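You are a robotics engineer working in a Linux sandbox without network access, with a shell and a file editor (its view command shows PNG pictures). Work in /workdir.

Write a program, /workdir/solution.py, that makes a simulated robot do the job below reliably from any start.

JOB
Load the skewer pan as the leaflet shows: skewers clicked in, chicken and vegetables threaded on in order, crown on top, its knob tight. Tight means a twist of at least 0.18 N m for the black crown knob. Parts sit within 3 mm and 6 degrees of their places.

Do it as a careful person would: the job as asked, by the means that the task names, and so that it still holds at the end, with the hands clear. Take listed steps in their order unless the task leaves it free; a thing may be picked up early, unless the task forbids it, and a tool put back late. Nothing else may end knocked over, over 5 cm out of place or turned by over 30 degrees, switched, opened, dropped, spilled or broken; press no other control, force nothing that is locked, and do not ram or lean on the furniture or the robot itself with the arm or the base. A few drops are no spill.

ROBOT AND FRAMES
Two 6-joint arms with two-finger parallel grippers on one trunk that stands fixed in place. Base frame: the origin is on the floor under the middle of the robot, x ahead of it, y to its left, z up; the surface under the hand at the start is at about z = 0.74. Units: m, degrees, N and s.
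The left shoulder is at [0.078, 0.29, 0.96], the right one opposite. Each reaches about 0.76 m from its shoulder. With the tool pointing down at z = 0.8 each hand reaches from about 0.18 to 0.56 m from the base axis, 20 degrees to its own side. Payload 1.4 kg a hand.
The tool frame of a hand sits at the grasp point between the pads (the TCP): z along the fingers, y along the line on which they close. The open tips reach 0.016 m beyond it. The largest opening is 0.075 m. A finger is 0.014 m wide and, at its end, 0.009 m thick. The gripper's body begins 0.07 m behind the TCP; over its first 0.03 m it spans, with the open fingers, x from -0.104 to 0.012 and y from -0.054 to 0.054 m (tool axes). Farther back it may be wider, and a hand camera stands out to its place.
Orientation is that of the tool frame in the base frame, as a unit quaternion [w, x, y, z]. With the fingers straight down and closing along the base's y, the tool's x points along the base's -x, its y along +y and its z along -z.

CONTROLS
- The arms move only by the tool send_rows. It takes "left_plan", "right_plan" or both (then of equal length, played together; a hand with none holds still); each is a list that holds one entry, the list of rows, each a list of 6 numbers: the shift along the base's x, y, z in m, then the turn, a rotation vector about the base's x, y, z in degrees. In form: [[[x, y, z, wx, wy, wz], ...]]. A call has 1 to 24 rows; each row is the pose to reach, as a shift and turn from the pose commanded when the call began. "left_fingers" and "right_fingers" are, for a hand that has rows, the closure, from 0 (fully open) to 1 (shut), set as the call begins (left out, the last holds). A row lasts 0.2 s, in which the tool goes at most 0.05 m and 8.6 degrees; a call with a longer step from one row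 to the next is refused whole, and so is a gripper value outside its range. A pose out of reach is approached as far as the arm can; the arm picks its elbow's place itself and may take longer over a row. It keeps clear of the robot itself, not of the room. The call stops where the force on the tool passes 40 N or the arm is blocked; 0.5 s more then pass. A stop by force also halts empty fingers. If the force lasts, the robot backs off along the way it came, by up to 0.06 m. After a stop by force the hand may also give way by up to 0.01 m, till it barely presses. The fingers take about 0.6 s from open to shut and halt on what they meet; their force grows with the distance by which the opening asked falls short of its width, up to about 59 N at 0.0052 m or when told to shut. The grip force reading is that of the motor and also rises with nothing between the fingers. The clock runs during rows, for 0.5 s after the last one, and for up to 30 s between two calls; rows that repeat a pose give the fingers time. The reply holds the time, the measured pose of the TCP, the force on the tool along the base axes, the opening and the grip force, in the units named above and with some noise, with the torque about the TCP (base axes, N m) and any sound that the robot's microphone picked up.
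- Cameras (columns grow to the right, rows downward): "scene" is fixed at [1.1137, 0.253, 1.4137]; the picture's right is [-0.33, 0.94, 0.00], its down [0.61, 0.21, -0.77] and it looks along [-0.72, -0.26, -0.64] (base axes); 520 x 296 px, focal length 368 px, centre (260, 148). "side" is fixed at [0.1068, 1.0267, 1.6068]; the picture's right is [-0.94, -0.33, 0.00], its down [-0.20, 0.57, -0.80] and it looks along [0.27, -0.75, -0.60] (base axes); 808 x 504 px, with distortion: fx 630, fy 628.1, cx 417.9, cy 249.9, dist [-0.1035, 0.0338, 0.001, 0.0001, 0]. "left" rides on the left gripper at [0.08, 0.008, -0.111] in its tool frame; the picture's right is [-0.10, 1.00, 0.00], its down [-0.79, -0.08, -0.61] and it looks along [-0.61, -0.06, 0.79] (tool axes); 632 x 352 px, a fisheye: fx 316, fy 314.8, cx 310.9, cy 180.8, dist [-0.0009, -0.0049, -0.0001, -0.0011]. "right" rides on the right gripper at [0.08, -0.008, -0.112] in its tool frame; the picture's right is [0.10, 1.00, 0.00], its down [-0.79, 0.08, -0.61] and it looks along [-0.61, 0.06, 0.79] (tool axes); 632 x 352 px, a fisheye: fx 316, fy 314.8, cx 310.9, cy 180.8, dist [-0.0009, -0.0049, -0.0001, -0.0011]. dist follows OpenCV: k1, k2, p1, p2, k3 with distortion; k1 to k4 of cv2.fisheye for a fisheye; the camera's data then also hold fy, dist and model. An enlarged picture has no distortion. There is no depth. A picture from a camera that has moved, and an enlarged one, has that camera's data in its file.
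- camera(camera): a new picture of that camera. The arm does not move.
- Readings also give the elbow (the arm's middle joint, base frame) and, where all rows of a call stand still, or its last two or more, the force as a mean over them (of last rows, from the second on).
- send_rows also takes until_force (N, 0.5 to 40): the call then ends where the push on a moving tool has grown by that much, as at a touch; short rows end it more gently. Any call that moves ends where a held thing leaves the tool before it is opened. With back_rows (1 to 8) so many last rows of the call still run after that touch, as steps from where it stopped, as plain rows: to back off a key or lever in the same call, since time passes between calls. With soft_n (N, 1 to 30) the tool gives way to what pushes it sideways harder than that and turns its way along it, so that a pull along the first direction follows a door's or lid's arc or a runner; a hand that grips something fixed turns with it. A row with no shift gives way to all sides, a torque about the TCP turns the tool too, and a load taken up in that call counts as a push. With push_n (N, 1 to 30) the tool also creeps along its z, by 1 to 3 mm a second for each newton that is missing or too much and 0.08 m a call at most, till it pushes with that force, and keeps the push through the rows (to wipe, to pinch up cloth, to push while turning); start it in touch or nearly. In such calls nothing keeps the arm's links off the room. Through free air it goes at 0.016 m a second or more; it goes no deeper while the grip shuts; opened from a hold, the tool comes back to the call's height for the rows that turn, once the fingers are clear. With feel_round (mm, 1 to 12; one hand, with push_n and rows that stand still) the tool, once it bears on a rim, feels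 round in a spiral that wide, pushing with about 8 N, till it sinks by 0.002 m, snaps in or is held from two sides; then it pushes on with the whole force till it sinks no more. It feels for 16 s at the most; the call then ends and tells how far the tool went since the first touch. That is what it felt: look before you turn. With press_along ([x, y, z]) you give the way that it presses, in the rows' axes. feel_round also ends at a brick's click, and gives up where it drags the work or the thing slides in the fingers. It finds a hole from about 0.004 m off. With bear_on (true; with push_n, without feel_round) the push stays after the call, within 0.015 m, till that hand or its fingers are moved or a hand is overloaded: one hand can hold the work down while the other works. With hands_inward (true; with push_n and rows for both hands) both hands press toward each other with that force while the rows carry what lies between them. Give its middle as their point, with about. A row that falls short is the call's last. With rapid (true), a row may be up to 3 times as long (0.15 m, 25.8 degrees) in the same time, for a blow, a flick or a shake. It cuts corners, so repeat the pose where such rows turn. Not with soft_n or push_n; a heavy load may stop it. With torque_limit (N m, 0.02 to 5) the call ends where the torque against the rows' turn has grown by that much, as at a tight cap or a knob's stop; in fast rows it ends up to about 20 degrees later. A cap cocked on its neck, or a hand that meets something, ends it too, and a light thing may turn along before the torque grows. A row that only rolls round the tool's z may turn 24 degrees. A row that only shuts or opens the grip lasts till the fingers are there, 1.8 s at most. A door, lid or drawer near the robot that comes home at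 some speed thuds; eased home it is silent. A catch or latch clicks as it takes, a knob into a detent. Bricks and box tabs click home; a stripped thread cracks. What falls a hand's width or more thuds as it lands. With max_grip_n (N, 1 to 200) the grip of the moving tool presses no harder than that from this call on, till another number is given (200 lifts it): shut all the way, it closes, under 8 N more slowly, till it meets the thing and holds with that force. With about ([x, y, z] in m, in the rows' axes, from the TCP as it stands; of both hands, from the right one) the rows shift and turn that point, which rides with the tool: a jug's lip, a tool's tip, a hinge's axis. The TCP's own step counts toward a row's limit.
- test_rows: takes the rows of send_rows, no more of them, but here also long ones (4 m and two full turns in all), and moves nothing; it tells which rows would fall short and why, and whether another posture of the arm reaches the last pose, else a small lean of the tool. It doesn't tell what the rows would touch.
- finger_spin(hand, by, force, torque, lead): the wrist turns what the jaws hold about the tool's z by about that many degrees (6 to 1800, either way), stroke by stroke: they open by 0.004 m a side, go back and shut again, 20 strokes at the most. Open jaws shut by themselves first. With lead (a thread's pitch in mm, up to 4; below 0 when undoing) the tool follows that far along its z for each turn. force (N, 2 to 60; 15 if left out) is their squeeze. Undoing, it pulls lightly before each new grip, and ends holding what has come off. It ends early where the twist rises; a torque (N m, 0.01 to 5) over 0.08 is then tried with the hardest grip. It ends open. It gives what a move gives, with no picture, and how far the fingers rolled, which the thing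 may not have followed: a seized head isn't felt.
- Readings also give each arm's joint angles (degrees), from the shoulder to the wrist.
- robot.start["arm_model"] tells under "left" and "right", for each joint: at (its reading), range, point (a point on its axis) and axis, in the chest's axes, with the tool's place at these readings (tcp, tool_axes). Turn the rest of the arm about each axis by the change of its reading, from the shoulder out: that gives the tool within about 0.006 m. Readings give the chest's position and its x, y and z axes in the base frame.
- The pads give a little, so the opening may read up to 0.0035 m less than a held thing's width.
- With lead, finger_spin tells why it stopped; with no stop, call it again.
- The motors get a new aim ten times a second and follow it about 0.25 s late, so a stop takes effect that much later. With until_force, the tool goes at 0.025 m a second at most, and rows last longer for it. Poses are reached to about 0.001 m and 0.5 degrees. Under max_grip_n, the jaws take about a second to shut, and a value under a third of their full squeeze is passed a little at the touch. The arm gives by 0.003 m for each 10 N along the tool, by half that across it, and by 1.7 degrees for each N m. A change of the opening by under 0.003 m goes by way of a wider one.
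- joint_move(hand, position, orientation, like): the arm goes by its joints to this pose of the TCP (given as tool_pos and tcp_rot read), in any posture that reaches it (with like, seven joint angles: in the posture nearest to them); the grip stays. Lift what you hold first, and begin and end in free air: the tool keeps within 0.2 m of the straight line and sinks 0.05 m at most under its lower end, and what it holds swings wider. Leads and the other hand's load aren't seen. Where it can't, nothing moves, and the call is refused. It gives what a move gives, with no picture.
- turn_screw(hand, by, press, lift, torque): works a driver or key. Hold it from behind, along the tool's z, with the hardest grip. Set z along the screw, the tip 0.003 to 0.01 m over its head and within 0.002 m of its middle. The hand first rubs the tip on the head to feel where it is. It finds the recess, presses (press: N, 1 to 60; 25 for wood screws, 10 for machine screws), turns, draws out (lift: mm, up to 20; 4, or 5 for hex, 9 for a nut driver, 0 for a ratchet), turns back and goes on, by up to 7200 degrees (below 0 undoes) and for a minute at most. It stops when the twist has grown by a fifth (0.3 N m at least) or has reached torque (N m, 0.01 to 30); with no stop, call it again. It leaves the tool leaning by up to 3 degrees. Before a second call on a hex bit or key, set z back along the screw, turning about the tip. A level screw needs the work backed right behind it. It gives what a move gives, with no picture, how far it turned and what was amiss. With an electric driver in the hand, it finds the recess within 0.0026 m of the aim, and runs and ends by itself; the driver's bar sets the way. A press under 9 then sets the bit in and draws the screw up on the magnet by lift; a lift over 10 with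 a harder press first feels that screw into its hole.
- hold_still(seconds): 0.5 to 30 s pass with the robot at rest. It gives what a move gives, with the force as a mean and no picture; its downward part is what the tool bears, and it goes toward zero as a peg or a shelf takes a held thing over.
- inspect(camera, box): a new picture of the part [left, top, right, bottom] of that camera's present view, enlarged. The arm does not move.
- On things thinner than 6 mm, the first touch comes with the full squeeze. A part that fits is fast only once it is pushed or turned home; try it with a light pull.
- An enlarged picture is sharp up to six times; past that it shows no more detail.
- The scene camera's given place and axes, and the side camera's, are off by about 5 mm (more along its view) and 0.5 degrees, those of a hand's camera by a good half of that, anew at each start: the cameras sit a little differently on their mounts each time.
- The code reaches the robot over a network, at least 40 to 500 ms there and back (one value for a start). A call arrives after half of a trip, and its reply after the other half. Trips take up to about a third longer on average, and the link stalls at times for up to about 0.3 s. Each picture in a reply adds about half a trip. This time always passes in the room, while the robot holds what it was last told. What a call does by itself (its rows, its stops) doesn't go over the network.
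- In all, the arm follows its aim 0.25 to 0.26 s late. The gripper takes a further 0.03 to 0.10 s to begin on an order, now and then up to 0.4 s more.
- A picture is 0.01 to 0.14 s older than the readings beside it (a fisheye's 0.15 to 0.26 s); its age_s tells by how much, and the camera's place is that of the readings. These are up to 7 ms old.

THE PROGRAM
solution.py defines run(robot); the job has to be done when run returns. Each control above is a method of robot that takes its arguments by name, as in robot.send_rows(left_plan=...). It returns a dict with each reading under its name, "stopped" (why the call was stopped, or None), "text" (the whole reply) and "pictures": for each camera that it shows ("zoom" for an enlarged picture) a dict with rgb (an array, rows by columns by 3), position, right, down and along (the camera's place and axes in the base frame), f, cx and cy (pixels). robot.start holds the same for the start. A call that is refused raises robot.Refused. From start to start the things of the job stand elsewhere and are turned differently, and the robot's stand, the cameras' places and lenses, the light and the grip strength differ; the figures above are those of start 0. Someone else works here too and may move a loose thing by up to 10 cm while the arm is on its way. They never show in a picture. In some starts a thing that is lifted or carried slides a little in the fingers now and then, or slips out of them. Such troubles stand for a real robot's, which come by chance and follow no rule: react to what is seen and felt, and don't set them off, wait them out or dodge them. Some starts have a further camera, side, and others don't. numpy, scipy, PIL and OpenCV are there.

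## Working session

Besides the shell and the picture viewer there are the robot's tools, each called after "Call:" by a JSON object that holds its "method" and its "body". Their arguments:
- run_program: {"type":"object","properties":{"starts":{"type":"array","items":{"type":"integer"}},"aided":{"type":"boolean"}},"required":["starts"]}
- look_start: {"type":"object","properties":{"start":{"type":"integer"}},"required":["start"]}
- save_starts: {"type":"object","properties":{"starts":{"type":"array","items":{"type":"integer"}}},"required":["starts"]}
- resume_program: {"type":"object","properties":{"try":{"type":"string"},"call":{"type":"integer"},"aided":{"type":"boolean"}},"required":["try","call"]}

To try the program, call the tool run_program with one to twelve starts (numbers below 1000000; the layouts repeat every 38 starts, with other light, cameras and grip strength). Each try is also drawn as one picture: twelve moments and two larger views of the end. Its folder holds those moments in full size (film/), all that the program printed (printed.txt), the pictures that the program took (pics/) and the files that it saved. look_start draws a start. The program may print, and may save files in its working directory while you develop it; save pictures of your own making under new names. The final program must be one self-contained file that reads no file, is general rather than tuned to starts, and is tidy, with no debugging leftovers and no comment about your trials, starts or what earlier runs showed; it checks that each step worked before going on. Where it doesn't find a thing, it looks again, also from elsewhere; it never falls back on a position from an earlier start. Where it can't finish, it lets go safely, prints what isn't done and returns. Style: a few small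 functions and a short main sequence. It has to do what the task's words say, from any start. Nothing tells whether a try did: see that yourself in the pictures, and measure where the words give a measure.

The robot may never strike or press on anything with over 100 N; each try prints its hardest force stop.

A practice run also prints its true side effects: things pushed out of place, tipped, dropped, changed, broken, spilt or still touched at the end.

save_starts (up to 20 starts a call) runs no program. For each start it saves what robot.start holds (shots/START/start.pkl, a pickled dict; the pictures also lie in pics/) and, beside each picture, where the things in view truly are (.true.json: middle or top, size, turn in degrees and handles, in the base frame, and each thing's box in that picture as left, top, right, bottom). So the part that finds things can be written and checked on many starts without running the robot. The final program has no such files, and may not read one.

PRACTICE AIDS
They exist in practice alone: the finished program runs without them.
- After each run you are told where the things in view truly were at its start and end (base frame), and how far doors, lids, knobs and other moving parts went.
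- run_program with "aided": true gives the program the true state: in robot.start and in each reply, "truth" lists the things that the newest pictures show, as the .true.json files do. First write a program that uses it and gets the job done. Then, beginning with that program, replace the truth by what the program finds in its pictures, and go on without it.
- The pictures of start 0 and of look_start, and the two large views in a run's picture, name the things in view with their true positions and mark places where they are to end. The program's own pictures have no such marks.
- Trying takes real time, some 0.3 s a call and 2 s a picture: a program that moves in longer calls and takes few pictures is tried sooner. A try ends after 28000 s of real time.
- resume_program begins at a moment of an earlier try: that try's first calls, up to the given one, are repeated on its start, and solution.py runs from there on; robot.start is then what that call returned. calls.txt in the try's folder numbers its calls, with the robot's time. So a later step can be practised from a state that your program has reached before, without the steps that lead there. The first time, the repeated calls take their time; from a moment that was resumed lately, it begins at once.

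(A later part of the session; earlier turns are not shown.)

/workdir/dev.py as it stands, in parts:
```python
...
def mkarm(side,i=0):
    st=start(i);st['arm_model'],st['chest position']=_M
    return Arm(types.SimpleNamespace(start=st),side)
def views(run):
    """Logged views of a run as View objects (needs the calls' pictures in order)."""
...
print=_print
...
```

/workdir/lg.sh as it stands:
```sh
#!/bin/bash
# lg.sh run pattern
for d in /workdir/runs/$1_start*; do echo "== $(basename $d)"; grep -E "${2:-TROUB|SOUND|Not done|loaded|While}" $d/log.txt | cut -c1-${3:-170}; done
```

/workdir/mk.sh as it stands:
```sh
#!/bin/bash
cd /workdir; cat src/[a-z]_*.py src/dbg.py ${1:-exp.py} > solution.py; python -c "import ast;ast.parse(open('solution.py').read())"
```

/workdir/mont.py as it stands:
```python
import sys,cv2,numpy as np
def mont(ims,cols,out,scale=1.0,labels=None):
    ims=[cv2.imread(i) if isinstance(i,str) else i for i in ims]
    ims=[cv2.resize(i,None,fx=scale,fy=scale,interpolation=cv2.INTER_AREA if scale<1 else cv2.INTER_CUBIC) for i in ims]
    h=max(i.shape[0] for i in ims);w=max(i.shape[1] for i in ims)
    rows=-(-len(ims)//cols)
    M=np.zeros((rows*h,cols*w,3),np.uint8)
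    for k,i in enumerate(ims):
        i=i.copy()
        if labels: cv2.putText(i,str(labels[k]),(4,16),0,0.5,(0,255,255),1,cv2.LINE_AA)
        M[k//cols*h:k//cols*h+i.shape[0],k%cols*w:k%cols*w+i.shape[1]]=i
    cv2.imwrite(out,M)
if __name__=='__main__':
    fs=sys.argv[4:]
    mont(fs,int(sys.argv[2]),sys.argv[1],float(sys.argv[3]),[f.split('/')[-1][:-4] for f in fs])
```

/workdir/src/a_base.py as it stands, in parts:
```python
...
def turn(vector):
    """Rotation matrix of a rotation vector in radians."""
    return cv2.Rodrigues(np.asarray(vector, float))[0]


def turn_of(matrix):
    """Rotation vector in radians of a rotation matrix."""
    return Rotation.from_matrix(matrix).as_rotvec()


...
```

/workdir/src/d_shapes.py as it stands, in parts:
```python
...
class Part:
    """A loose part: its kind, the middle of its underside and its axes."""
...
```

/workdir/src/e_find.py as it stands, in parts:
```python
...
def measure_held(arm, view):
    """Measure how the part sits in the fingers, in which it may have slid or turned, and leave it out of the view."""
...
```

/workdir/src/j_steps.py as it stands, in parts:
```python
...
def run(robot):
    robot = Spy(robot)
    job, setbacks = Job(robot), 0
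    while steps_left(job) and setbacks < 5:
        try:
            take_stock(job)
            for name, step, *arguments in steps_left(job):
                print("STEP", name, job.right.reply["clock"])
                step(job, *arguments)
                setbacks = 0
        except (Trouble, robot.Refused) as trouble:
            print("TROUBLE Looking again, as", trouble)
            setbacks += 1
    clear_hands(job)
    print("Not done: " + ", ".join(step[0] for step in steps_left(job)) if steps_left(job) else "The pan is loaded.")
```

View /workdir/pics/m.png

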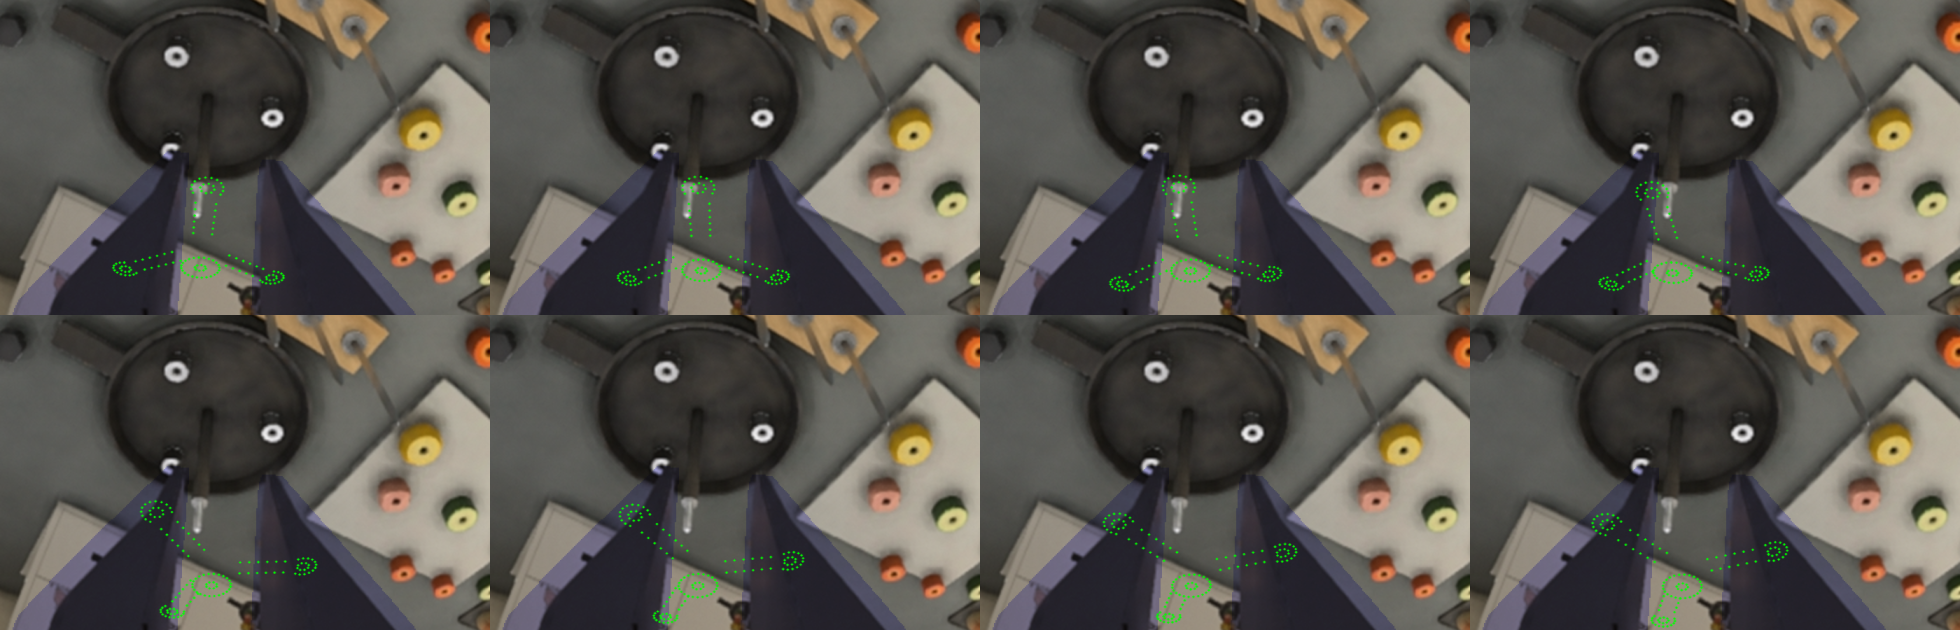

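```bash
cd /workdir && python - <<'E'
import sys;sys.path.insert(0,'/workdir')
from dev import *
V=views('028_start5');import time
for v in V:
    l=v.log
    if .02<l['gap']<.025 and not l['zoom']:
        pos,rot=l['tool'];break
A=mkarm('right');A.pose=lambda:(pos,rot)
R=turn(np.radians([-.5,1.3,23.5]));A.held=Part('crown',(np.array([.4896,-.1033,.9315])-pos)@rot,rot.T@R);A.held.support=.7
t=time.time();measure_held(A,v);print(A.held.support,np.degrees(turn_of(rot@A.held.rot)),(pos+rot@A.held.pos)*1000,time.time()-t)
E
cat > exp.py <<'E'
E
./mk.sh
```

```text
0.8681152 [-0.23  0.35 13.80] [ 487.36 -105.04  928.93] 0.6718659400939941
```

Call:
{"method": "run_program", "body": {"starts": [1,3,4,5,6,7,8,9,10,11,12,13], "aided": true}}

```text
start 1: the program ran to its end; ended at 1339 s after 784 calls; force stops 0; side effects: none; picture: runs/029_start1/film.png
truly, at the start (base frame, m): skewer pan middle [0.513, -0.083, 0.821], turned -90.0 degrees; squash round middle [0.298, 0.103, 0.756], turned -36.0 degrees; chicken chunk middle [0.256, 0.283, 0.751], turned -109.0 degrees; courgette round middle [0.297, 0.361, 0.758], turned 87.0 degrees; carrot round middle [0.515, 0.31, 0.761], turned 136.0 degrees; courgette round middle [0.608, 0.214, 0.751], turned -122.0 degrees; chicken chunk middle [0.608, 0.322, 0.751], turned -69.0 degrees; courgette round middle [0.545, 0.138, 0.759], turned -133.0 degrees; squash round middle [0.473, 0.121, 0.761], turned -3.0 degrees; carrot round middle [0.458, 0.379, 0.761], turned 141.0 degrees; chicken chunk middle [0.301, 0.47, 0.751], turned 12.0 degrees; carrot round middle [0.394, 0.085, 0.751], turned 80.0 degrees; squash round middle [0.434, 0.464, 0.751], turned 57.0 degrees; three-armed crown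 middle [0.325, -0.221, 0.749], turned 170.0 degrees; steel skewer middle [0.316, 0.021, 0.823], turned -90.0 degrees; steel skewer middle [0.317, -0.024, 0.823], turned -90.0 degrees
truly, at the end (base frame, m): skewer pan middle [0.461, -0.112, 0.821], turned -91.0 degrees; squash round middle [0.298, 0.103, 0.756], turned -36.0 degrees; chicken chunk middle [0.256, 0.283, 0.751], turned -109.0 degrees; courgette round middle [0.297, 0.361, 0.758], turned 87.0 degrees; carrot round middle [0.515, 0.31, 0.761], turned 136.0 degrees; courgette round middle [0.608, 0.214, 0.751], turned -122.0 degrees; chicken chunk middle [0.608, 0.322, 0.751], turned -69.0 degrees; courgette round middle [0.545, 0.138, 0.759], turned -133.0 degrees; squash round middle [0.473, 0.121, 0.761], turned -3.0 degrees; carrot round middle [0.458, 0.379, 0.761], turned 141.0 degrees; chicken chunk middle [0.301, 0.47, 0.751], turned 12.0 degrees; carrot round middle [0.394, 0.085, 0.751], turned 80.0 degrees; squash round middle [0.434, 0.464, 0.751], turned 57.0 degrees; three-armed crown middle [0.325, -0.221, 0.749], turned 170.0 degrees; steel skewer middle [0.524, -0.079, 0.823], turned -125.0 degrees; steel skewer middle [0.392, -0.237, 0.747], turned -36.0 degrees

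start 3: the program ran to its end; ended at 411 s after 247 calls; force stops 0; side effects: none; picture: runs/029_start3/film.png
truly, at the start (base frame, m): skewer pan middle [0.49, -0.093, 0.821], turned -96.0 degrees; squash round middle [0.582, 0.1, 0.751], turned -38.0 degrees; chicken chunk middle [0.233, 0.225, 0.751], turned -20.0 degrees; courgette round middle [0.441, 0.318, 0.761], turned -16.0 degrees; carrot round middle [0.604, 0.287, 0.751], turned 152.0 degrees; courgette round middle [0.643, 0.419, 0.751], turned 96.0 degrees; chicken chunk middle [0.338, 0.466, 0.751], turned -44.0 degrees; courgette round middle [0.232, 0.352, 0.751], turned -159.0 degrees; squash round middle [0.448, 0.153, 0.761], turned 92.0 degrees; carrot round middle [0.475, 0.081, 0.751], turned -176.0 degrees; chicken chunk middle [0.268, 0.429, 0.756], turned 162.0 degrees; carrot round middle [0.334, 0.272, 0.761], turned 124.0 degrees; squash round middle [0.248, 0.145, 0.758], turned -74.0 degrees; three-armed crown middle [0.293, -0.217, 0.749], turned -80.0 degrees; steel skewer middle [0.307, -0.014, 0.823], turned -117.0 degrees; steel skewer middle [0.286, -0.054, 0.823], turned -117.0 degrees
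truly, at the end (base frame, m): skewer pan middle [0.454, -0.106, 0.821], turned -92.0 degrees; squash round middle [0.582, 0.1, 0.751], turned -38.0 degrees; chicken chunk middle [0.233, 0.225, 0.751], turned -20.0 degrees; courgette round middle [0.441, 0.318, 0.761], turned -16.0 degrees; carrot round middle [0.604, 0.287, 0.751], turned 152.0 degrees; courgette round middle [0.643, 0.419, 0.751], turned 96.0 degrees; chicken chunk middle [0.338, 0.466, 0.751], turned -44.0 degrees; courgette round middle [0.232, 0.352, 0.751], turned -159.0 degrees; squash round middle [0.448, 0.153, 0.761], turned 92.0 degrees; carrot round middle [0.475, 0.081, 0.751], turned -176.0 degrees; chicken chunk middle [0.268, 0.429, 0.756], turned 162.0 degrees; carrot round middle [0.334, 0.272, 0.761], turned 124.0 degrees; squash round middle [0.248, 0.145, 0.758], turned -74.0 degrees; three-armed crown middle [0.293, -0.217, 0.749], turned -80.0 degrees; steel skewer middle [0.307, -0.014, 0.823], turned -118.0 degrees; steel skewer middle [0.324, -0.012, 0.774], turned 58.0 degrees

start 4: the program ran to its end; ended at 825 s after 582 calls; force stops 0; side effects: none; picture: runs/029_start4/film.png
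truly, at the start (base frame, m): skewer pan middle [0.444, -0.214, 0.821], turned -97.0 degrees; squash round middle [0.179, -0.037, 0.751], turned -174.0 degrees; chicken chunk middle [0.271, 0.359, 0.751], turned 110.0 degrees; courgette round middle [0.198, 0.225, 0.758], turned 49.0 degrees; carrot round middle [0.527, 0.092, 0.751], turned -160.0 degrees; courgette round middle [0.396, 0.291, 0.761], turned -15.0 degrees; chicken chunk middle [0.21, 0.069, 0.761], turned 36.0 degrees; courgette round middle [0.497, 0.161, 0.751], turned 118.0 degrees; squash round middle [0.261, -0.044, 0.751], turned 104.0 degrees; carrot round middle [0.353, -0.037, 0.751], turned -98.0 degrees; chicken chunk middle [0.187, 0.35, 0.751], turned 116.0 degrees; carrot round middle [0.326, 0.091, 0.761], turned 39.0 degrees; squash round middle [0.516, -0.004, 0.751], turned 93.0 degrees; three-armed crown middle [0.246, -0.32, 0.749], turned -91.0 degrees; steel skewer middle [0.221, -0.124, 0.823], turned -98.0 degrees; steel skewer middle [0.215, -0.168, 0.823], turned -98.0 degrees
truly, at the end (base frame, m): skewer pan middle [0.445, -0.214, 0.821], turned -97.0 degrees; squash round middle [0.197, -0.036, 0.751], turned 102.0 degrees; chicken chunk middle [0.271, 0.359, 0.751], turned 110.0 degrees; courgette round middle [0.198, 0.225, 0.758], turned 49.0 degrees; carrot round middle [0.527, 0.092, 0.751], turned -160.0 degrees; courgette round middle [0.396, 0.291, 0.761], turned -15.0 degrees; chicken chunk middle [0.21, 0.069, 0.761], turned 36.0 degrees; courgette round middle [0.411, -0.23, 0.784], turned 67.0 degrees; squash round middle [0.563, -0.194, 0.76], turned -36.0 degrees; carrot round middle [0.353, -0.037, 0.751], turned -98.0 degrees; chicken chunk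 middle [0.187, 0.35, 0.751], turned 116.0 degrees; carrot round middle [0.326, 0.091, 0.761], turned 39.0 degrees; squash round middle [0.516, -0.004, 0.751], turned 93.0 degrees; three-armed crown middle [0.246, -0.32, 0.749], turned -91.0 degrees; steel skewer middle [0.425, -0.124, 0.823], turned -120.0 degrees; steel skewer middle [0.51, -0.189, 0.825], turned -118.0 degrees

start 5: the program ran to its end; ended at 1868 s after 889 calls; force stops 0; side effects: none; picture: runs/029_start5/film.png
truly, at the start (base frame, m): skewer pan middle [0.559, -0.137, 0.821], turned -89.0 degrees; squash round middle [0.395, 0.093, 0.761], turned -63.0 degrees; chicken chunk middle [0.464, 0.118, 0.761], turned 90.0 degrees; courgette round middle [0.438, 0.216, 0.761], turned -170.0 degrees; carrot round middle [0.553, 0.229, 0.761], turned -67.0 degrees; courgette round middle [0.519, 0.419, 0.751], turned -103.0 degrees; chicken chunk middle [0.287, 0.265, 0.751], turned 11.0 degrees; courgette round middle [0.29, 0.347, 0.751], turned -79.0 degrees; squash round middle [0.433, 0.347, 0.761], turned 117.0 degrees; carrot round middle [0.274, 0.074, 0.751], turned 82.0 degrees; chicken chunk middle [0.445, 0.421, 0.751], turned 26.0 degrees; carrot round middle [0.551, 0.322, 0.761], turned -172.0 degrees; squash round middle [0.606, 0.058, 0.751], turned 2.0 degrees; three-armed crown middle [0.343, -0.302, 0.749], turned -83.0 degrees; steel skewer middle [0.347, -0.043, 0.823], turned -91.0 degrees; steel skewer middle [0.347, -0.088, 0.823], turned -91.0 degrees
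truly, at the end (base frame, m): skewer pan middle [0.494, -0.141, 0.821], turned -83.0 degrees; squash round middle [0.552, -0.1, 0.784], turned -93.0 degrees; chicken chunk middle [0.453, -0.057, 0.784], turned 47.0 degrees; courgette round middle [0.465, -0.165, 0.784], turned 171.0 degrees; carrot round middle [0.465, -0.164, 0.828], turned -98.0 degrees; courgette round middle [0.551, -0.1, 0.828], turned 158.0 degrees; chicken chunk middle [0.466, -0.165, 0.806], turned -37.0 degrees; courgette round middle [0.454, -0.058, 0.806], turned -134.0 degrees; squash round middle [0.465, -0.164, 0.85], turned 3.0 degrees; carrot round middle [0.551, -0.1, 0.806], turned 41.0 degrees; chicken chunk middle [0.552, -0.1, 0.85], turned -71.0 degrees; carrot round middle [0.453, -0.059, 0.85], turned 158.0 degrees; squash round middle [0.453, -0.058, 0.828], turned -15.0 degrees; three-armed crown middle [0.505, -0.106, 0.884], turned -83.0 degrees; steel skewer middle [0.453, -0.058, 0.823], turned -100.0 degrees; steel skewer middle [0.552, -0.101, 0.823], turned -179.0 degrees

start 6: the program ran to its end; ended at 1159 s after 730 calls; force stops 0; side effects: none; picture: runs/029_start6/film.png
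truly, at the start (base frame, m): skewer pan middle [0.513, -0.233, 0.821], turned -90.0 degrees; squash round middle [0.35, -0.083, 0.751], turned 112.0 degrees; chicken chunk middle [0.604, 0.311, 0.751], turned -98.0 degrees; courgette round middle [0.375, 0.168, 0.761], turned -5.0 degrees; carrot round middle [0.277, 0.212, 0.751], turned -148.0 degrees; courgette round middle [0.348, 0.079, 0.761], turned 146.0 degrees; chicken chunk middle [0.587, 0.228, 0.751], turned 138.0 degrees; courgette round middle [0.429, 0.067, 0.761], turned -149.0 degrees; squash round middle [0.636, 0.0, 0.751], turned 37.0 degrees; carrot round middle [0.515, -0.066, 0.751], turned 45.0 degrees; chicken chunk middle [0.337, 0.315, 0.751], turned -114.0 degrees; carrot round middle [0.453, 0.138, 0.761], turned -35.0 degrees; squash round middle [0.426, -0.05, 0.756], turned -164.0 degrees; three-armed crown middle [0.341, -0.413, 0.749], turned -98.0 degrees; steel skewer middle [0.33, -0.169, 0.823], turned -65.0 degrees; steel skewer middle [0.349, -0.209, 0.823], turned -65.0 degrees
truly, at the end (base frame, m): skewer pan middle [0.513, -0.233, 0.821], turned -90.0 degrees; squash round middle [0.575, -0.2, 0.784], turned 86.0 degrees; chicken chunk middle [0.482, -0.253, 0.806], turned -142.0 degrees; courgette round middle [0.375, 0.168, 0.761], turned -5.0 degrees; carrot round middle [0.277, 0.212, 0.751], turned -148.0 degrees; courgette round middle [0.483, -0.254, 0.784], turned 145.0 degrees; chicken chunk middle [0.316, 0.049, 0.769], turned 138.0 degrees; courgette round middle [0.429, 0.067, 0.761], turned -149.0 degrees; squash round middle [0.636, 0.0, 0.751], turned 37.0 degrees; carrot round middle [0.513, -0.07, 0.751], turned 42.0 degrees; chicken chunk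 middle [0.481, -0.146, 0.784], turned -110.0 degrees; carrot round middle [0.453, 0.138, 0.761], turned -35.0 degrees; squash round middle [0.426, -0.05, 0.756], turned -164.0 degrees; three-armed crown middle [0.341, -0.413, 0.749], turned -98.0 degrees; steel skewer middle [0.482, -0.254, 0.823], turned -160.0 degrees; steel skewer middle [0.575, -0.2, 0.823], turned -162.0 degrees

start 7: the program ran to its end; ended at 1911 s after 1178 calls; force stops 0; side effects: none; picture: runs/029_start7/film.png
truly, at the start (base frame, m): skewer pan middle [0.593, -0.192, 0.821], turned -98.0 degrees; squash round middle [0.345, 0.058, 0.757], turned 32.0 degrees; chicken chunk middle [0.52, 0.071, 0.761], turned -114.0 degrees; courgette round middle [0.615, 0.202, 0.751], turned 37.0 degrees; carrot round middle [0.384, 0.361, 0.751], turned -146.0 degrees; courgette round middle [0.513, 0.171, 0.761], turned 139.0 degrees; chicken chunk middle [0.666, 0.29, 0.751], turned 164.0 degrees; courgette round middle [0.405, 0.288, 0.761], turned -103.0 degrees; squash round middle [0.676, 0.081, 0.751], turned -174.0 degrees; carrot round middle [0.633, -0.01, 0.751], turned -167.0 degrees; chicken chunk middle [0.32, 0.253, 0.751], turned -40.0 degrees; carrot round middle [0.469, 0.375, 0.751], turned -140.0 degrees; squash round middle [0.544, 0.274, 0.761], turned -88.0 degrees; three-armed crown middle [0.385, -0.346, 0.749], turned -90.0 degrees; steel skewer middle [0.382, -0.099, 0.823], turned -75.0 degrees; steel skewer middle [0.394, -0.143, 0.823], turned -75.0 degrees
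truly, at the end (base frame, m): skewer pan middle [0.551, -0.225, 0.821], turned -101.0 degrees; squash round middle [0.618, -0.204, 0.784], turned -15.0 degrees; chicken chunk middle [0.536, -0.134, 0.784], turned 178.0 degrees; courgette round middle [0.617, -0.203, 0.828], turned -24.0 degrees; carrot round middle [0.516, -0.239, 0.828], turned 155.0 degrees; courgette round middle [0.517, -0.239, 0.784], turned 95.0 degrees; chicken chunk middle [0.617, -0.204, 0.85], turned 91.0 degrees; courgette round middle [0.536, -0.135, 0.806], turned -92.0 degrees; squash round middle [0.536, -0.134, 0.828], turned -162.0 degrees; carrot round middle [0.618, -0.204, 0.806], turned 155.0 degrees; chicken chunk middle [0.516, -0.239, 0.806], turned -100.0 degrees; carrot round middle [0.537, -0.133, 0.85], turned -157.0 degrees; squash round middle [0.516, -0.239, 0.85], turned -135.0 degrees; three-armed crown middle [0.571, -0.196, 0.884], turned -101.0 degrees; steel skewer middle [0.536, -0.134, 0.823], turned -91.0 degrees; steel skewer middle [0.618, -0.204, 0.823], turned 177.0 degrees

start 8: the program ran to its end; ended at 639 s after 369 calls; force stops 0; side effects: sk carrot1 is still touched; picture: runs/029_start8/film.png
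truly, at the start (base frame, m): skewer pan middle [0.479, -0.127, 0.821], turned -87.0 degrees; squash round middle [0.461, 0.14, 0.761], turned -36.0 degrees; chicken chunk middle [0.269, 0.417, 0.751], turned -54.0 degrees; courgette round middle [0.291, 0.172, 0.761], turned -3.0 degrees; carrot round middle [0.381, 0.319, 0.761], turned -33.0 degrees; courgette round middle [0.271, -0.007, 0.751], turned -143.0 degrees; chicken chunk middle [0.226, 0.285, 0.751], turned -117.0 degrees; courgette round middle [0.624, 0.223, 0.751], turned 96.0 degrees; squash round middle [0.363, 0.173, 0.761], turned -108.0 degrees; carrot round middle [0.544, 0.118, 0.751], turned -67.0 degrees; chicken chunk middle [0.554, 0.392, 0.751], turned -78.0 degrees; carrot round middle [0.542, 0.294, 0.751], turned 105.0 degrees; squash round middle [0.478, 0.057, 0.758], turned -95.0 degrees; three-armed crown middle [0.275, -0.317, 0.749], turned -8.0 degrees; steel skewer middle [0.281, -0.078, 0.823], turned -101.0 degrees; steel skewer middle [0.273, -0.122, 0.823], turned -101.0 degrees
truly, at the end (base frame, m): skewer pan middle [0.479, -0.127, 0.821], turned -87.0 degrees; squash round middle [0.461, 0.141, 0.761], turned -36.0 degrees; chicken chunk middle [0.45, -0.149, 0.806], turned -158.0 degrees; courgette round middle [0.291, 0.174, 0.761], turned -3.0 degrees; carrot round middle [0.381, 0.32, 0.761], turned -33.0 degrees; courgette round middle [0.449, -0.149, 0.784], turned -160.0 degrees; chicken chunk middle [0.443, -0.042, 0.784], turned 164.0 degrees; courgette round middle [0.624, 0.223, 0.751], turned 96.0 degrees; squash round middle [0.54, -0.09, 0.784], turned -109.0 degrees; carrot round middle [0.321, -0.398, 0.991], turned -104.0 degrees; chicken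 chunk middle [0.554, 0.392, 0.751], turned -78.0 degrees; carrot round middle [0.542, 0.294, 0.751], turned 105.0 degrees; squash round middle [0.478, 0.057, 0.758], turned -94.0 degrees; three-armed crown middle [0.275, -0.317, 0.749], turned -8.0 degrees; steel skewer middle [0.444, -0.041, 0.823], turned -112.0 degrees; steel skewer middle [0.539, -0.091, 0.823], turned -176.0 degrees

start 9: the program ran to its end; ended at 2185 s after 1271 calls; force stops 0; side effects: none; picture: runs/029_start9/film.png
truly, at the start (base frame, m): skewer pan middle [0.589, -0.215, 0.821], turned -84.0 degrees; squash round middle [0.395, -0.001, 0.761], turned -90.0 degrees; chicken chunk middle [0.328, 0.274, 0.751], turned 86.0 degrees; courgette round middle [0.392, 0.085, 0.761], turned -32.0 degrees; carrot round middle [0.346, -0.093, 0.751], turned 104.0 degrees; courgette round middle [0.409, 0.321, 0.751], turned -111.0 degrees; chicken chunk middle [0.447, 0.207, 0.761], turned 72.0 degrees; courgette round middle [0.664, 0.016, 0.751], turned -174.0 degrees; squash round middle [0.474, -0.026, 0.761], turned 23.0 degrees; carrot round middle [0.498, 0.306, 0.751], turned -117.0 degrees; chicken chunk middle [0.716, 0.173, 0.751], turned 62.0 degrees; carrot round middle [0.667, 0.261, 0.751], turned -122.0 degrees; squash round middle [0.482, 0.062, 0.761], turned 116.0 degrees; three-armed crown middle [0.367, -0.375, 0.749], turned -4.0 degrees; steel skewer middle [0.406, -0.159, 0.823], turned -101.0 degrees; steel skewer middle [0.398, -0.203, 0.823], turned -101.0 degrees
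truly, at the end (base frame, m): skewer pan middle [0.537, -0.341, 0.821], turned -68.0 degrees; squash round middle [0.582, -0.285, 0.784], turned -116.0 degrees; chicken chunk middle [0.475, -0.272, 0.784], turned 22.0 degrees; courgette round middle [0.516, -0.371, 0.784], turned -136.0 degrees; carrot round middle [0.581, -0.287, 0.806], turned 114.0 degrees; courgette round middle [0.386, 0.048, 0.761], turned -150.0 degrees; chicken chunk middle [0.516, -0.371, 0.806], turned 39.0 degrees; courgette round middle [0.476, -0.272, 0.806], turned 116.0 degrees; squash round middle [0.473, -0.021, 0.761], turned 22.0 degrees; carrot round middle [0.516, -0.371, 0.828], turned -137.0 degrees; chicken chunk middle [0.716, 0.173, 0.751], turned 62.0 degrees; carrot round middle [0.667, 0.261, 0.751], turned -122.0 degrees; squash round middle [0.484, 0.067, 0.761], turned 114.0 degrees; three-armed crown middle [0.367, -0.375, 0.749], turned -4.0 degrees; steel skewer middle [0.476, -0.272, 0.823], turned -89.0 degrees; steel skewer middle [0.582, -0.286, 0.823], turned 142.0 degrees

start 10: the program ran to its end; ended at 1746 s after 968 calls; force stops 0; side effects: none; picture: runs/029_start10/film.png
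truly, at the start (base frame, m): skewer pan middle [0.541, -0.233, 0.821], turned -93.0 degrees; squash round middle [0.365, 0.174, 0.761], turned -25.0 degrees; chicken chunk middle [0.486, 0.098, 0.761], turned -79.0 degrees; courgette round middle [0.275, -0.026, 0.751], turned -76.0 degrees; carrot round middle [0.592, -0.041, 0.751], turned 135.0 degrees; courgette round middle [0.498, 0.033, 0.761], turned -12.0 degrees; chicken chunk middle [0.26, 0.227, 0.751], turned -42.0 degrees; courgette round middle [0.607, 0.04, 0.751], turned 90.0 degrees; squash round middle [0.423, 0.005, 0.761], turned 21.0 degrees; carrot round middle [0.514, 0.276, 0.757], turned 131.0 degrees; chicken chunk middle [0.711, 0.155, 0.751], turned 115.0 degrees; carrot round middle [0.528, -0.057, 0.751], turned -179.0 degrees; squash round middle [0.354, 0.309, 0.751], turned 121.0 degrees; three-armed crown middle [0.354, -0.376, 0.749], turned -88.0 degrees; steel skewer middle [0.368, -0.123, 0.823], turned -121.0 degrees; steel skewer middle [0.345, -0.162, 0.823], turned -121.0 degrees
truly, at the end (base frame, m): skewer pan middle [0.495, -0.226, 0.821], turned -103.0 degrees; squash round middle [0.483, -0.134, 0.828], turned -17.0 degrees; chicken chunk middle [0.461, -0.238, 0.806], turned -144.0 degrees; courgette round middle [0.461, -0.239, 0.784], turned -96.0 degrees; carrot round middle [0.46, -0.239, 0.828], turned 133.0 degrees; courgette round middle [0.484, -0.133, 0.806], turned 17.0 degrees; chicken chunk middle [0.484, -0.133, 0.784], turned -45.0 degrees; courgette round middle [0.562, -0.206, 0.828], turned 51.0 degrees; squash round middle [0.562, -0.206, 0.784], turned -7.0 degrees; carrot round middle [0.483, -0.133, 0.85], turned 86.0 degrees; chicken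 chunk middle [0.562, -0.206, 0.85], turned 43.0 degrees; carrot round middle [0.562, -0.206, 0.806], turned 144.0 degrees; squash round middle [0.459, -0.238, 0.85], turned 62.0 degrees; three-armed crown middle [0.516, -0.197, 0.884], turned -103.0 degrees; steel skewer middle [0.484, -0.134, 0.823], turned -130.0 degrees; steel skewer middle [0.563, -0.207, 0.823], turned 177.0 degrees

start 11: the program ran to its end; ended at 1968 s after 1155 calls; force stops 1, the hardest at 40 N; side effects: none; picture: runs/029_start11/film.png
truly, at the start (base frame, m): skewer pan middle [0.484, -0.231, 0.821], turned -88.0 degrees; squash round middle [0.389, -0.023, 0.761], turned -116.0 degrees; chicken chunk middle [0.308, 0.313, 0.751], turned -8.0 degrees; courgette round middle [0.307, 0.211, 0.761], turned -175.0 degrees; carrot round middle [0.551, 0.063, 0.751], turned -75.0 degrees; courgette round middle [0.342, 0.114, 0.761], turned -63.0 degrees; chicken chunk middle [0.43, 0.06, 0.761], turned 103.0 degrees; courgette round middle [0.395, 0.243, 0.761], turned -50.0 degrees; squash round middle [0.634, 0.122, 0.751], turned -29.0 degrees; carrot round middle [0.348, -0.096, 0.751], turned -90.0 degrees; chicken chunk middle [0.552, -0.043, 0.751], turned -64.0 degrees; carrot round middle [0.228, 0.224, 0.751], turned -179.0 degrees; squash round middle [0.501, 0.293, 0.751], turned -127.0 degrees; three-armed crown middle [0.275, -0.368, 0.749], turned -94.0 degrees; steel skewer middle [0.248, -0.077, 0.823], turned -89.0 degrees; steel skewer middle [0.248, -0.122, 0.823], turned -89.0 degrees
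truly, at the end (base frame, m): skewer pan middle [0.484, -0.231, 0.821], turned -88.0 degrees; squash round middle [0.545, -0.195, 0.784], turned -147.0 degrees; chicken chunk middle [0.614, -0.318, 0.759], turned -71.0 degrees; courgette round middle [0.45, -0.145, 0.806], turned 83.0 degrees; carrot round middle [0.454, -0.253, 0.828], turned -104.0 degrees; courgette round middle [0.454, -0.253, 0.784], turned -87.0 degrees; chicken chunk middle [0.45, -0.145, 0.784], turned 139.0 degrees; courgette round middle [0.545, -0.196, 0.828], turned -96.0 degrees; squash round middle [0.45, -0.146, 0.828], turned -42.0 degrees; carrot round middle [0.545, -0.196, 0.806], turned -110.0 degrees; chicken chunk middle [0.453, -0.253, 0.806], turned -54.0 degrees; carrot round middle [0.228, 0.224, 0.751], turned -179.0 degrees; squash round middle [0.454, -0.252, 0.85], turned -170.0 degrees; three-armed crown middle [0.275, -0.368, 0.749], turned -94.0 degrees; steel skewer middle [0.45, -0.145, 0.823], turned -122.0 degrees; steel skewer middle [0.545, -0.196, 0.823], turned -168.0 degrees

start 12: the program ran to its end; ended at 1566 s after 922 calls; force stops 0; side effects: sk courgette0 is still touched; picture: runs/029_start12/film.png
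truly, at the start (base frame, m): skewer pan middle [0.547, -0.09, 0.821], turned -98.0 degrees; squash round middle [0.489, 0.265, 0.761], turned -80.0 degrees; chicken chunk middle [0.378, 0.346, 0.761], turned 2.0 degrees; courgette round middle [0.609, 0.107, 0.751], turned 106.0 degrees; carrot round middle [0.272, 0.376, 0.751], turned 118.0 degrees; courgette round middle [0.346, 0.066, 0.751], turned 107.0 degrees; chicken chunk middle [0.413, 0.229, 0.761], turned 43.0 degrees; courgette round middle [0.295, 0.304, 0.757], turned -138.0 degrees; squash round middle [0.602, 0.281, 0.751], turned 50.0 degrees; carrot round middle [0.496, 0.089, 0.751], turned -85.0 degrees; chicken chunk middle [0.309, 0.465, 0.751], turned -45.0 degrees; carrot round middle [0.273, 0.095, 0.751], turned 41.0 degrees; squash round middle [0.54, 0.418, 0.758], turned 87.0 degrees; three-armed crown middle [0.343, -0.228, 0.749], turned -89.0 degrees; steel skewer middle [0.374, -0.006, 0.823], turned -82.0 degrees; steel skewer middle [0.38, -0.051, 0.823], turned -82.0 degrees
truly, at the end (base frame, m): skewer pan middle [0.511, -0.212, 0.821], turned -81.0 degrees; squash round middle [0.567, -0.168, 0.784], turned 136.0 degrees; chicken chunk middle [0.485, -0.236, 0.806], turned -109.0 degrees; courgette round middle [0.329, -0.404, 0.983], turned 37.0 degrees; carrot round middle [0.272, 0.376, 0.751], turned 118.0 degrees; courgette round middle [0.484, -0.237, 0.784], turned 55.0 degrees; chicken chunk middle [0.467, -0.131, 0.784], turned -10.0 degrees; courgette round middle [0.295, 0.304, 0.757], turned -138.0 degrees; squash round middle [0.602, 0.281, 0.751], turned 50.0 degrees; carrot round middle [0.496, 0.089, 0.751], turned -85.0 degrees; chicken chunk middle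 [0.309, 0.465, 0.751], turned -45.0 degrees; carrot round middle [0.567, -0.168, 0.806], turned -4.0 degrees; squash round middle [0.54, 0.419, 0.758], turned 87.0 degrees; three-armed crown middle [0.343, -0.228, 0.749], turned -89.0 degrees; steel skewer middle [0.467, -0.131, 0.823], turned -99.0 degrees; steel skewer middle [0.567, -0.169, 0.823], turned -89.0 degrees

start 13: the program ran to its end; ended at 950 s after 643 calls; force stops 0; side effects: none; picture: runs/029_start13/film.png
truly, at the start (base frame, m): skewer pan middle [0.499, -0.177, 0.821], turned -105.0 degrees; squash round middle [0.559, 0.078, 0.751], turned -172.0 degrees; chicken chunk middle [0.354, 0.361, 0.751], turned -70.0 degrees; courgette round middle [0.46, 0.151, 0.761], turned 74.0 degrees; carrot round middle [0.334, -0.081, 0.751], turned -166.0 degrees; courgette round middle [0.264, 0.328, 0.757], turned -105.0 degrees; chicken chunk middle [0.424, 0.085, 0.761], turned 144.0 degrees; courgette round middle [0.552, 0.345, 0.751], turned 157.0 degrees; squash round middle [0.346, 0.099, 0.761], turned 115.0 degrees; carrot round middle [0.231, 0.215, 0.751], turned 81.0 degrees; chicken chunk middle [0.427, 0.017, 0.761], turned 19.0 degrees; carrot round middle [0.582, 0.174, 0.751], turned -146.0 degrees; squash round middle [0.226, 0.116, 0.751], turned -81.0 degrees; three-armed crown middle [0.26, -0.295, 0.749], turned 25.0 degrees; steel skewer middle [0.258, -0.067, 0.823], turned -95.0 degrees; steel skewer middle [0.254, -0.111, 0.823], turned -95.0 degrees
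truly, at the end (base frame, m): skewer pan middle [0.499, -0.177, 0.821], turned -105.0 degrees; squash round middle [0.559, 0.078, 0.751], turned -172.0 degrees; chicken chunk middle [0.354, 0.361, 0.751], turned -70.0 degrees; courgette round middle [0.463, -0.19, 0.784], turned 42.0 degrees; carrot round middle [0.334, -0.081, 0.751], turned -166.0 degrees; courgette round middle [0.264, 0.328, 0.757], turned -105.0 degrees; chicken chunk middle [0.424, 0.085, 0.761], turned 144.0 degrees; courgette round middle [0.552, 0.345, 0.751], turned 157.0 degrees; squash round middle [0.346, 0.099, 0.761], turned 115.0 degrees; carrot round middle [0.231, 0.215, 0.751], turned 81.0 degrees; chicken chunk middle [0.427, 0.017, 0.761], turned 19.0 degrees; carrot round middle [0.582, 0.174, 0.751], turned -146.0 degrees; squash round middle [0.226, 0.116, 0.751], turned -81.0 degrees; three-armed crown middle [0.26, -0.295, 0.749], turned 25.0 degrees; steel skewer middle [0.492, -0.085, 0.823], turned -119.0 degrees; steel skewer middle [0.567, -0.161, 0.823], turned -93.0 degrees
```

```bash
cd /workdir; for d in runs/029_start*; do echo "== $(basename $d)"; grep -E "TROUB|heard|Not done|loaded|While|^STEP" $d/log.txt | grep -v "snap" | awk '/^STEP/{s=$0;next}{if(s)print s; s=""; print}' | sed 's/TROUBLE Looking again, as/ T/; s/; the commanded pose.*//' | cut -c1-110 | uniq -c | cut -c5-; done
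```

```text
== 029_start1
  1 STEP skewer 2 266.3
  1  T the right arm does not reach [ 0.5 -0.1  0.9]
  1 STEP skewer 2 326.8
  1  T the skewer cannot be brought to its socket
  1 STEP skewer 2 361.7
  1  T the skewer cannot be brought to its socket
  1    SOUND 207 ['heard: thud', 'stopped in row 19 (right hand): the held thing left the tool
  1  T the right arm was stopped: stopped in row 19 (right hand): the held thing left the tool
  1 STEP skewer 3 601.0
  1  T no skewer is found within reach
  1 STEP skewer 3 686.3
  1  T no skewer is found within reach
  1 STEP skewer 3 887.1
  1  T no skewer is found within reach
  1 STEP skewer 3 1063.4
  1  T no skewer is found within reach
  1 STEP skewer 3 1243.3
  1  T no skewer is found within reach
  1 Not done: skewer 3, courgette on skewer 1, squash on skewer 2, chicken on skewer 3, chicken on skewer 1, carro
== 029_start10
  1 STEP squash on skewer 1 698.0
  1  T the right arm does not reach [0.3 0.3 0.8]
  1 STEP squash on skewer 1 799.9
  1  T the right arm does not reach [0.3 0.3 0.8]
  1 STEP tight 1394.1
  1 The pan is loaded.
== 029_start11
  1 STEP chicken on skewer 1 412.0
  1  T the fingers have missed the chicken
  1 STEP courgette on skewer 2 792.1
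  1  T the right arm was stopped: stopped in row 3 (right hand): the force on the tool passed its limit at 40 N (t
  1 STEP chicken on skewer 2 1200.4
  1  T the chicken is not seen in its place
  1 STEP chicken on skewer 2 1402.5
  1  T no chicken is found within reach
  1 STEP chicken on skewer 2 1564.7
  1  T no chicken is found within reach
  1 STEP chicken on skewer 2 1729.5
  1  T no chicken is found within reach
  1 STEP chicken on skewer 2 1904.9
  1  T no chicken is found within reach
  1 Not done: chicken on skewer 2, carrot on skewer 3, crown, knob, tight
== 029_start12
  1 STEP courgette on skewer 1 353.2
  1  T the fingers have missed the courgette
  1 STEP chicken on skewer 3 669.3
  1  T the chicken is not where it was
  1 STEP courgette on skewer 3 1030.8
  1  T the courgette does not go on
  1  T the right hand has lost sight of the pan
  1 STEP courgette on skewer 3 1268.6
  1  T the right arm does not reach [0.6 0.1 0.8]
  1 STEP courgette on skewer 3 1434.5
  2  T the right arm does not reach [0.6 0.1 0.8]
  1 While clearing the hands: the right arm does not reach [0.6 0.1 0.8]
  1 Not done: courgette on skewer 3, carrot on skewer 1, courgette on skewer 2, squash on skewer 3, squash on skew
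== 029_start13
  1 STEP squash on skewer 2 274.5
  1  T the fingers have missed the squash
  1 STEP squash on skewer 2 386.9
  1  T the fingers have missed the squash
  1 STEP squash on skewer 2 550.0
  1  T the fingers have missed the squash
  1 STEP squash on skewer 2 710.0
  1  T the fingers have missed the squash
  1 STEP squash on skewer 2 865.6
  1  T the fingers have missed the squash
  1 Not done: squash on skewer 2, chicken on skewer 3, chicken on skewer 1, carrot on skewer 2, courgette on skewe
== 029_start3
  1 STEP skewer 2 221.2
  1  T the skewer is not seen in the fingers
  1 STEP skewer 2 279.3
  1  T the right arm does not reach [ 0.5 -0.1  0.9]
  1 STEP skewer 2 337.5
  1  T the skewer cannot be brought to its socket
  1 STEP skewer 2 364.8
  1  T the skewer cannot be brought to its socket
  1 STEP skewer 2 395.5
  1  T the skewer cannot be brought to its socket
  1 Not done: skewer 2, skewer 3, courgette on skewer 1, squash on skewer 2, chicken on skewer 3, chicken on skewe
== 029_start4
  1 STEP skewer 2 163.5
  1    SOUND 136 ['heard: pop']
  1 STEP squash on skewer 2 265.6
  1  T the right arm was stopped: stopped in row 1 (right hand): the held thing left the tool
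  1  T the right hand has lost sight of the pan
  1 STEP squash on skewer 2 381.3
  1  T the right arm was stopped: stopped in row 4 (right hand): the held thing left the tool
  1 STEP squash on skewer 2 547.5
  1  T the right arm was stopped: stopped in row 1 (right hand): the held thing left the tool
  1 STEP squash on skewer 2 718.6
  1  T the squash is not seen in its place
  1 Not done: squash on skewer 2, chicken on skewer 3, chicken on skewer 1, carrot on skewer 2, courgette on skewe
== 029_start5
  1  T the pan is not where it was
  1 STEP tight 1443.7
  1 The pan is loaded.
== 029_start6
  1 STEP chicken on skewer 3 318.0
  1    SOUND 247 ['heard: thud']
  1   seated False 0.00 [0.0 0.0 0.0] t 404.8 p [ 478.0 -150.8  895.6] F [1.2, -1.3, 4.4] gap 0.0535 ['heard: thud
  1  T the chicken is not seen in its place
  1 STEP chicken on skewer 1 488.2
  1  T the chicken is not where it was
  1 STEP chicken on skewer 1 640.4
  1  T the left arm was stopped: stopped in row 1 (left hand): the held thing left the tool
  1 STEP chicken on skewer 1 798.8
  1  T the chicken is not seen in the fingers
  1 STEP carrot on skewer 2 1127.4
  1  T the right arm does not reach [ 0.6 -0.2  0.9]
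  4  T the right arm does not reach [ 0.5 -0.1  1.0]
  1 While clearing the hands: the right arm does not reach [ 0.5 -0.1  1.0]
  1 Not done: carrot on skewer 2, courgette on skewer 3, carrot on skewer 1, courgette on skewer 2, squash on skew
== 029_start7
  1 STEP carrot on skewer 2 498.6
  1  T the carrot is not seen in its place
  1 STEP knob 1274.2
  1  T the right arm does not reach [ 0.6 -0.2  0.9]
  1 STEP knob 1443.3
  1  T the right arm does not reach [ 0.6 -0.2  0.9]
  1 STEP knob 1590.6
  1  T the right arm does not reach [ 0.6 -0.2  0.9]
  1 STEP knob 1711.5
  1  T the right arm does not reach [ 0.6 -0.2  1.0]
  1 STEP knob 1820.1
  1  T the right arm does not reach [ 0.6 -0.2  0.9]
  1 Not done: knob, tight
== 029_start8
  1 STEP carrot on skewer 2 479.2
  5  T the right arm does not reach [0.5 0.1 0.8]
  1 While clearing the hands: the right arm does not reach [0.5 0.1 0.8]
  1 Not done: carrot on skewer 2, courgette on skewer 3, carrot on skewer 1, courgette on skewer 2, squash on skew
== 029_start9
  1 STEP chicken on skewer 3 446.0
  1  T the chicken does not go on
  1 STEP chicken on skewer 3 661.1
  1  T the chicken does not go on
  1 STEP carrot on skewer 1 1233.0
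  1  T the carrot is not where it was
  1 STEP courgette on skewer 2 1482.8
  1  T the right arm was stopped: stopped in row 5 (right hand): the held thing left the tool
  1 STEP courgette on skewer 2 1632.4
  1  T the right arm does not reach [ 0.6 -0.3  0.9]
  1  T the left hand has lost sight of the pan
  1 STEP courgette on skewer 2 1964.6
  1  T the right arm does not reach [ 0.6 -0.3  1.0]
  1  T the left hand has lost sight of the pan
  1 Not done: courgette on skewer 2, squash on skewer 3, squash on skewer 1, chicken on skewer 2, carrot on skewer
```

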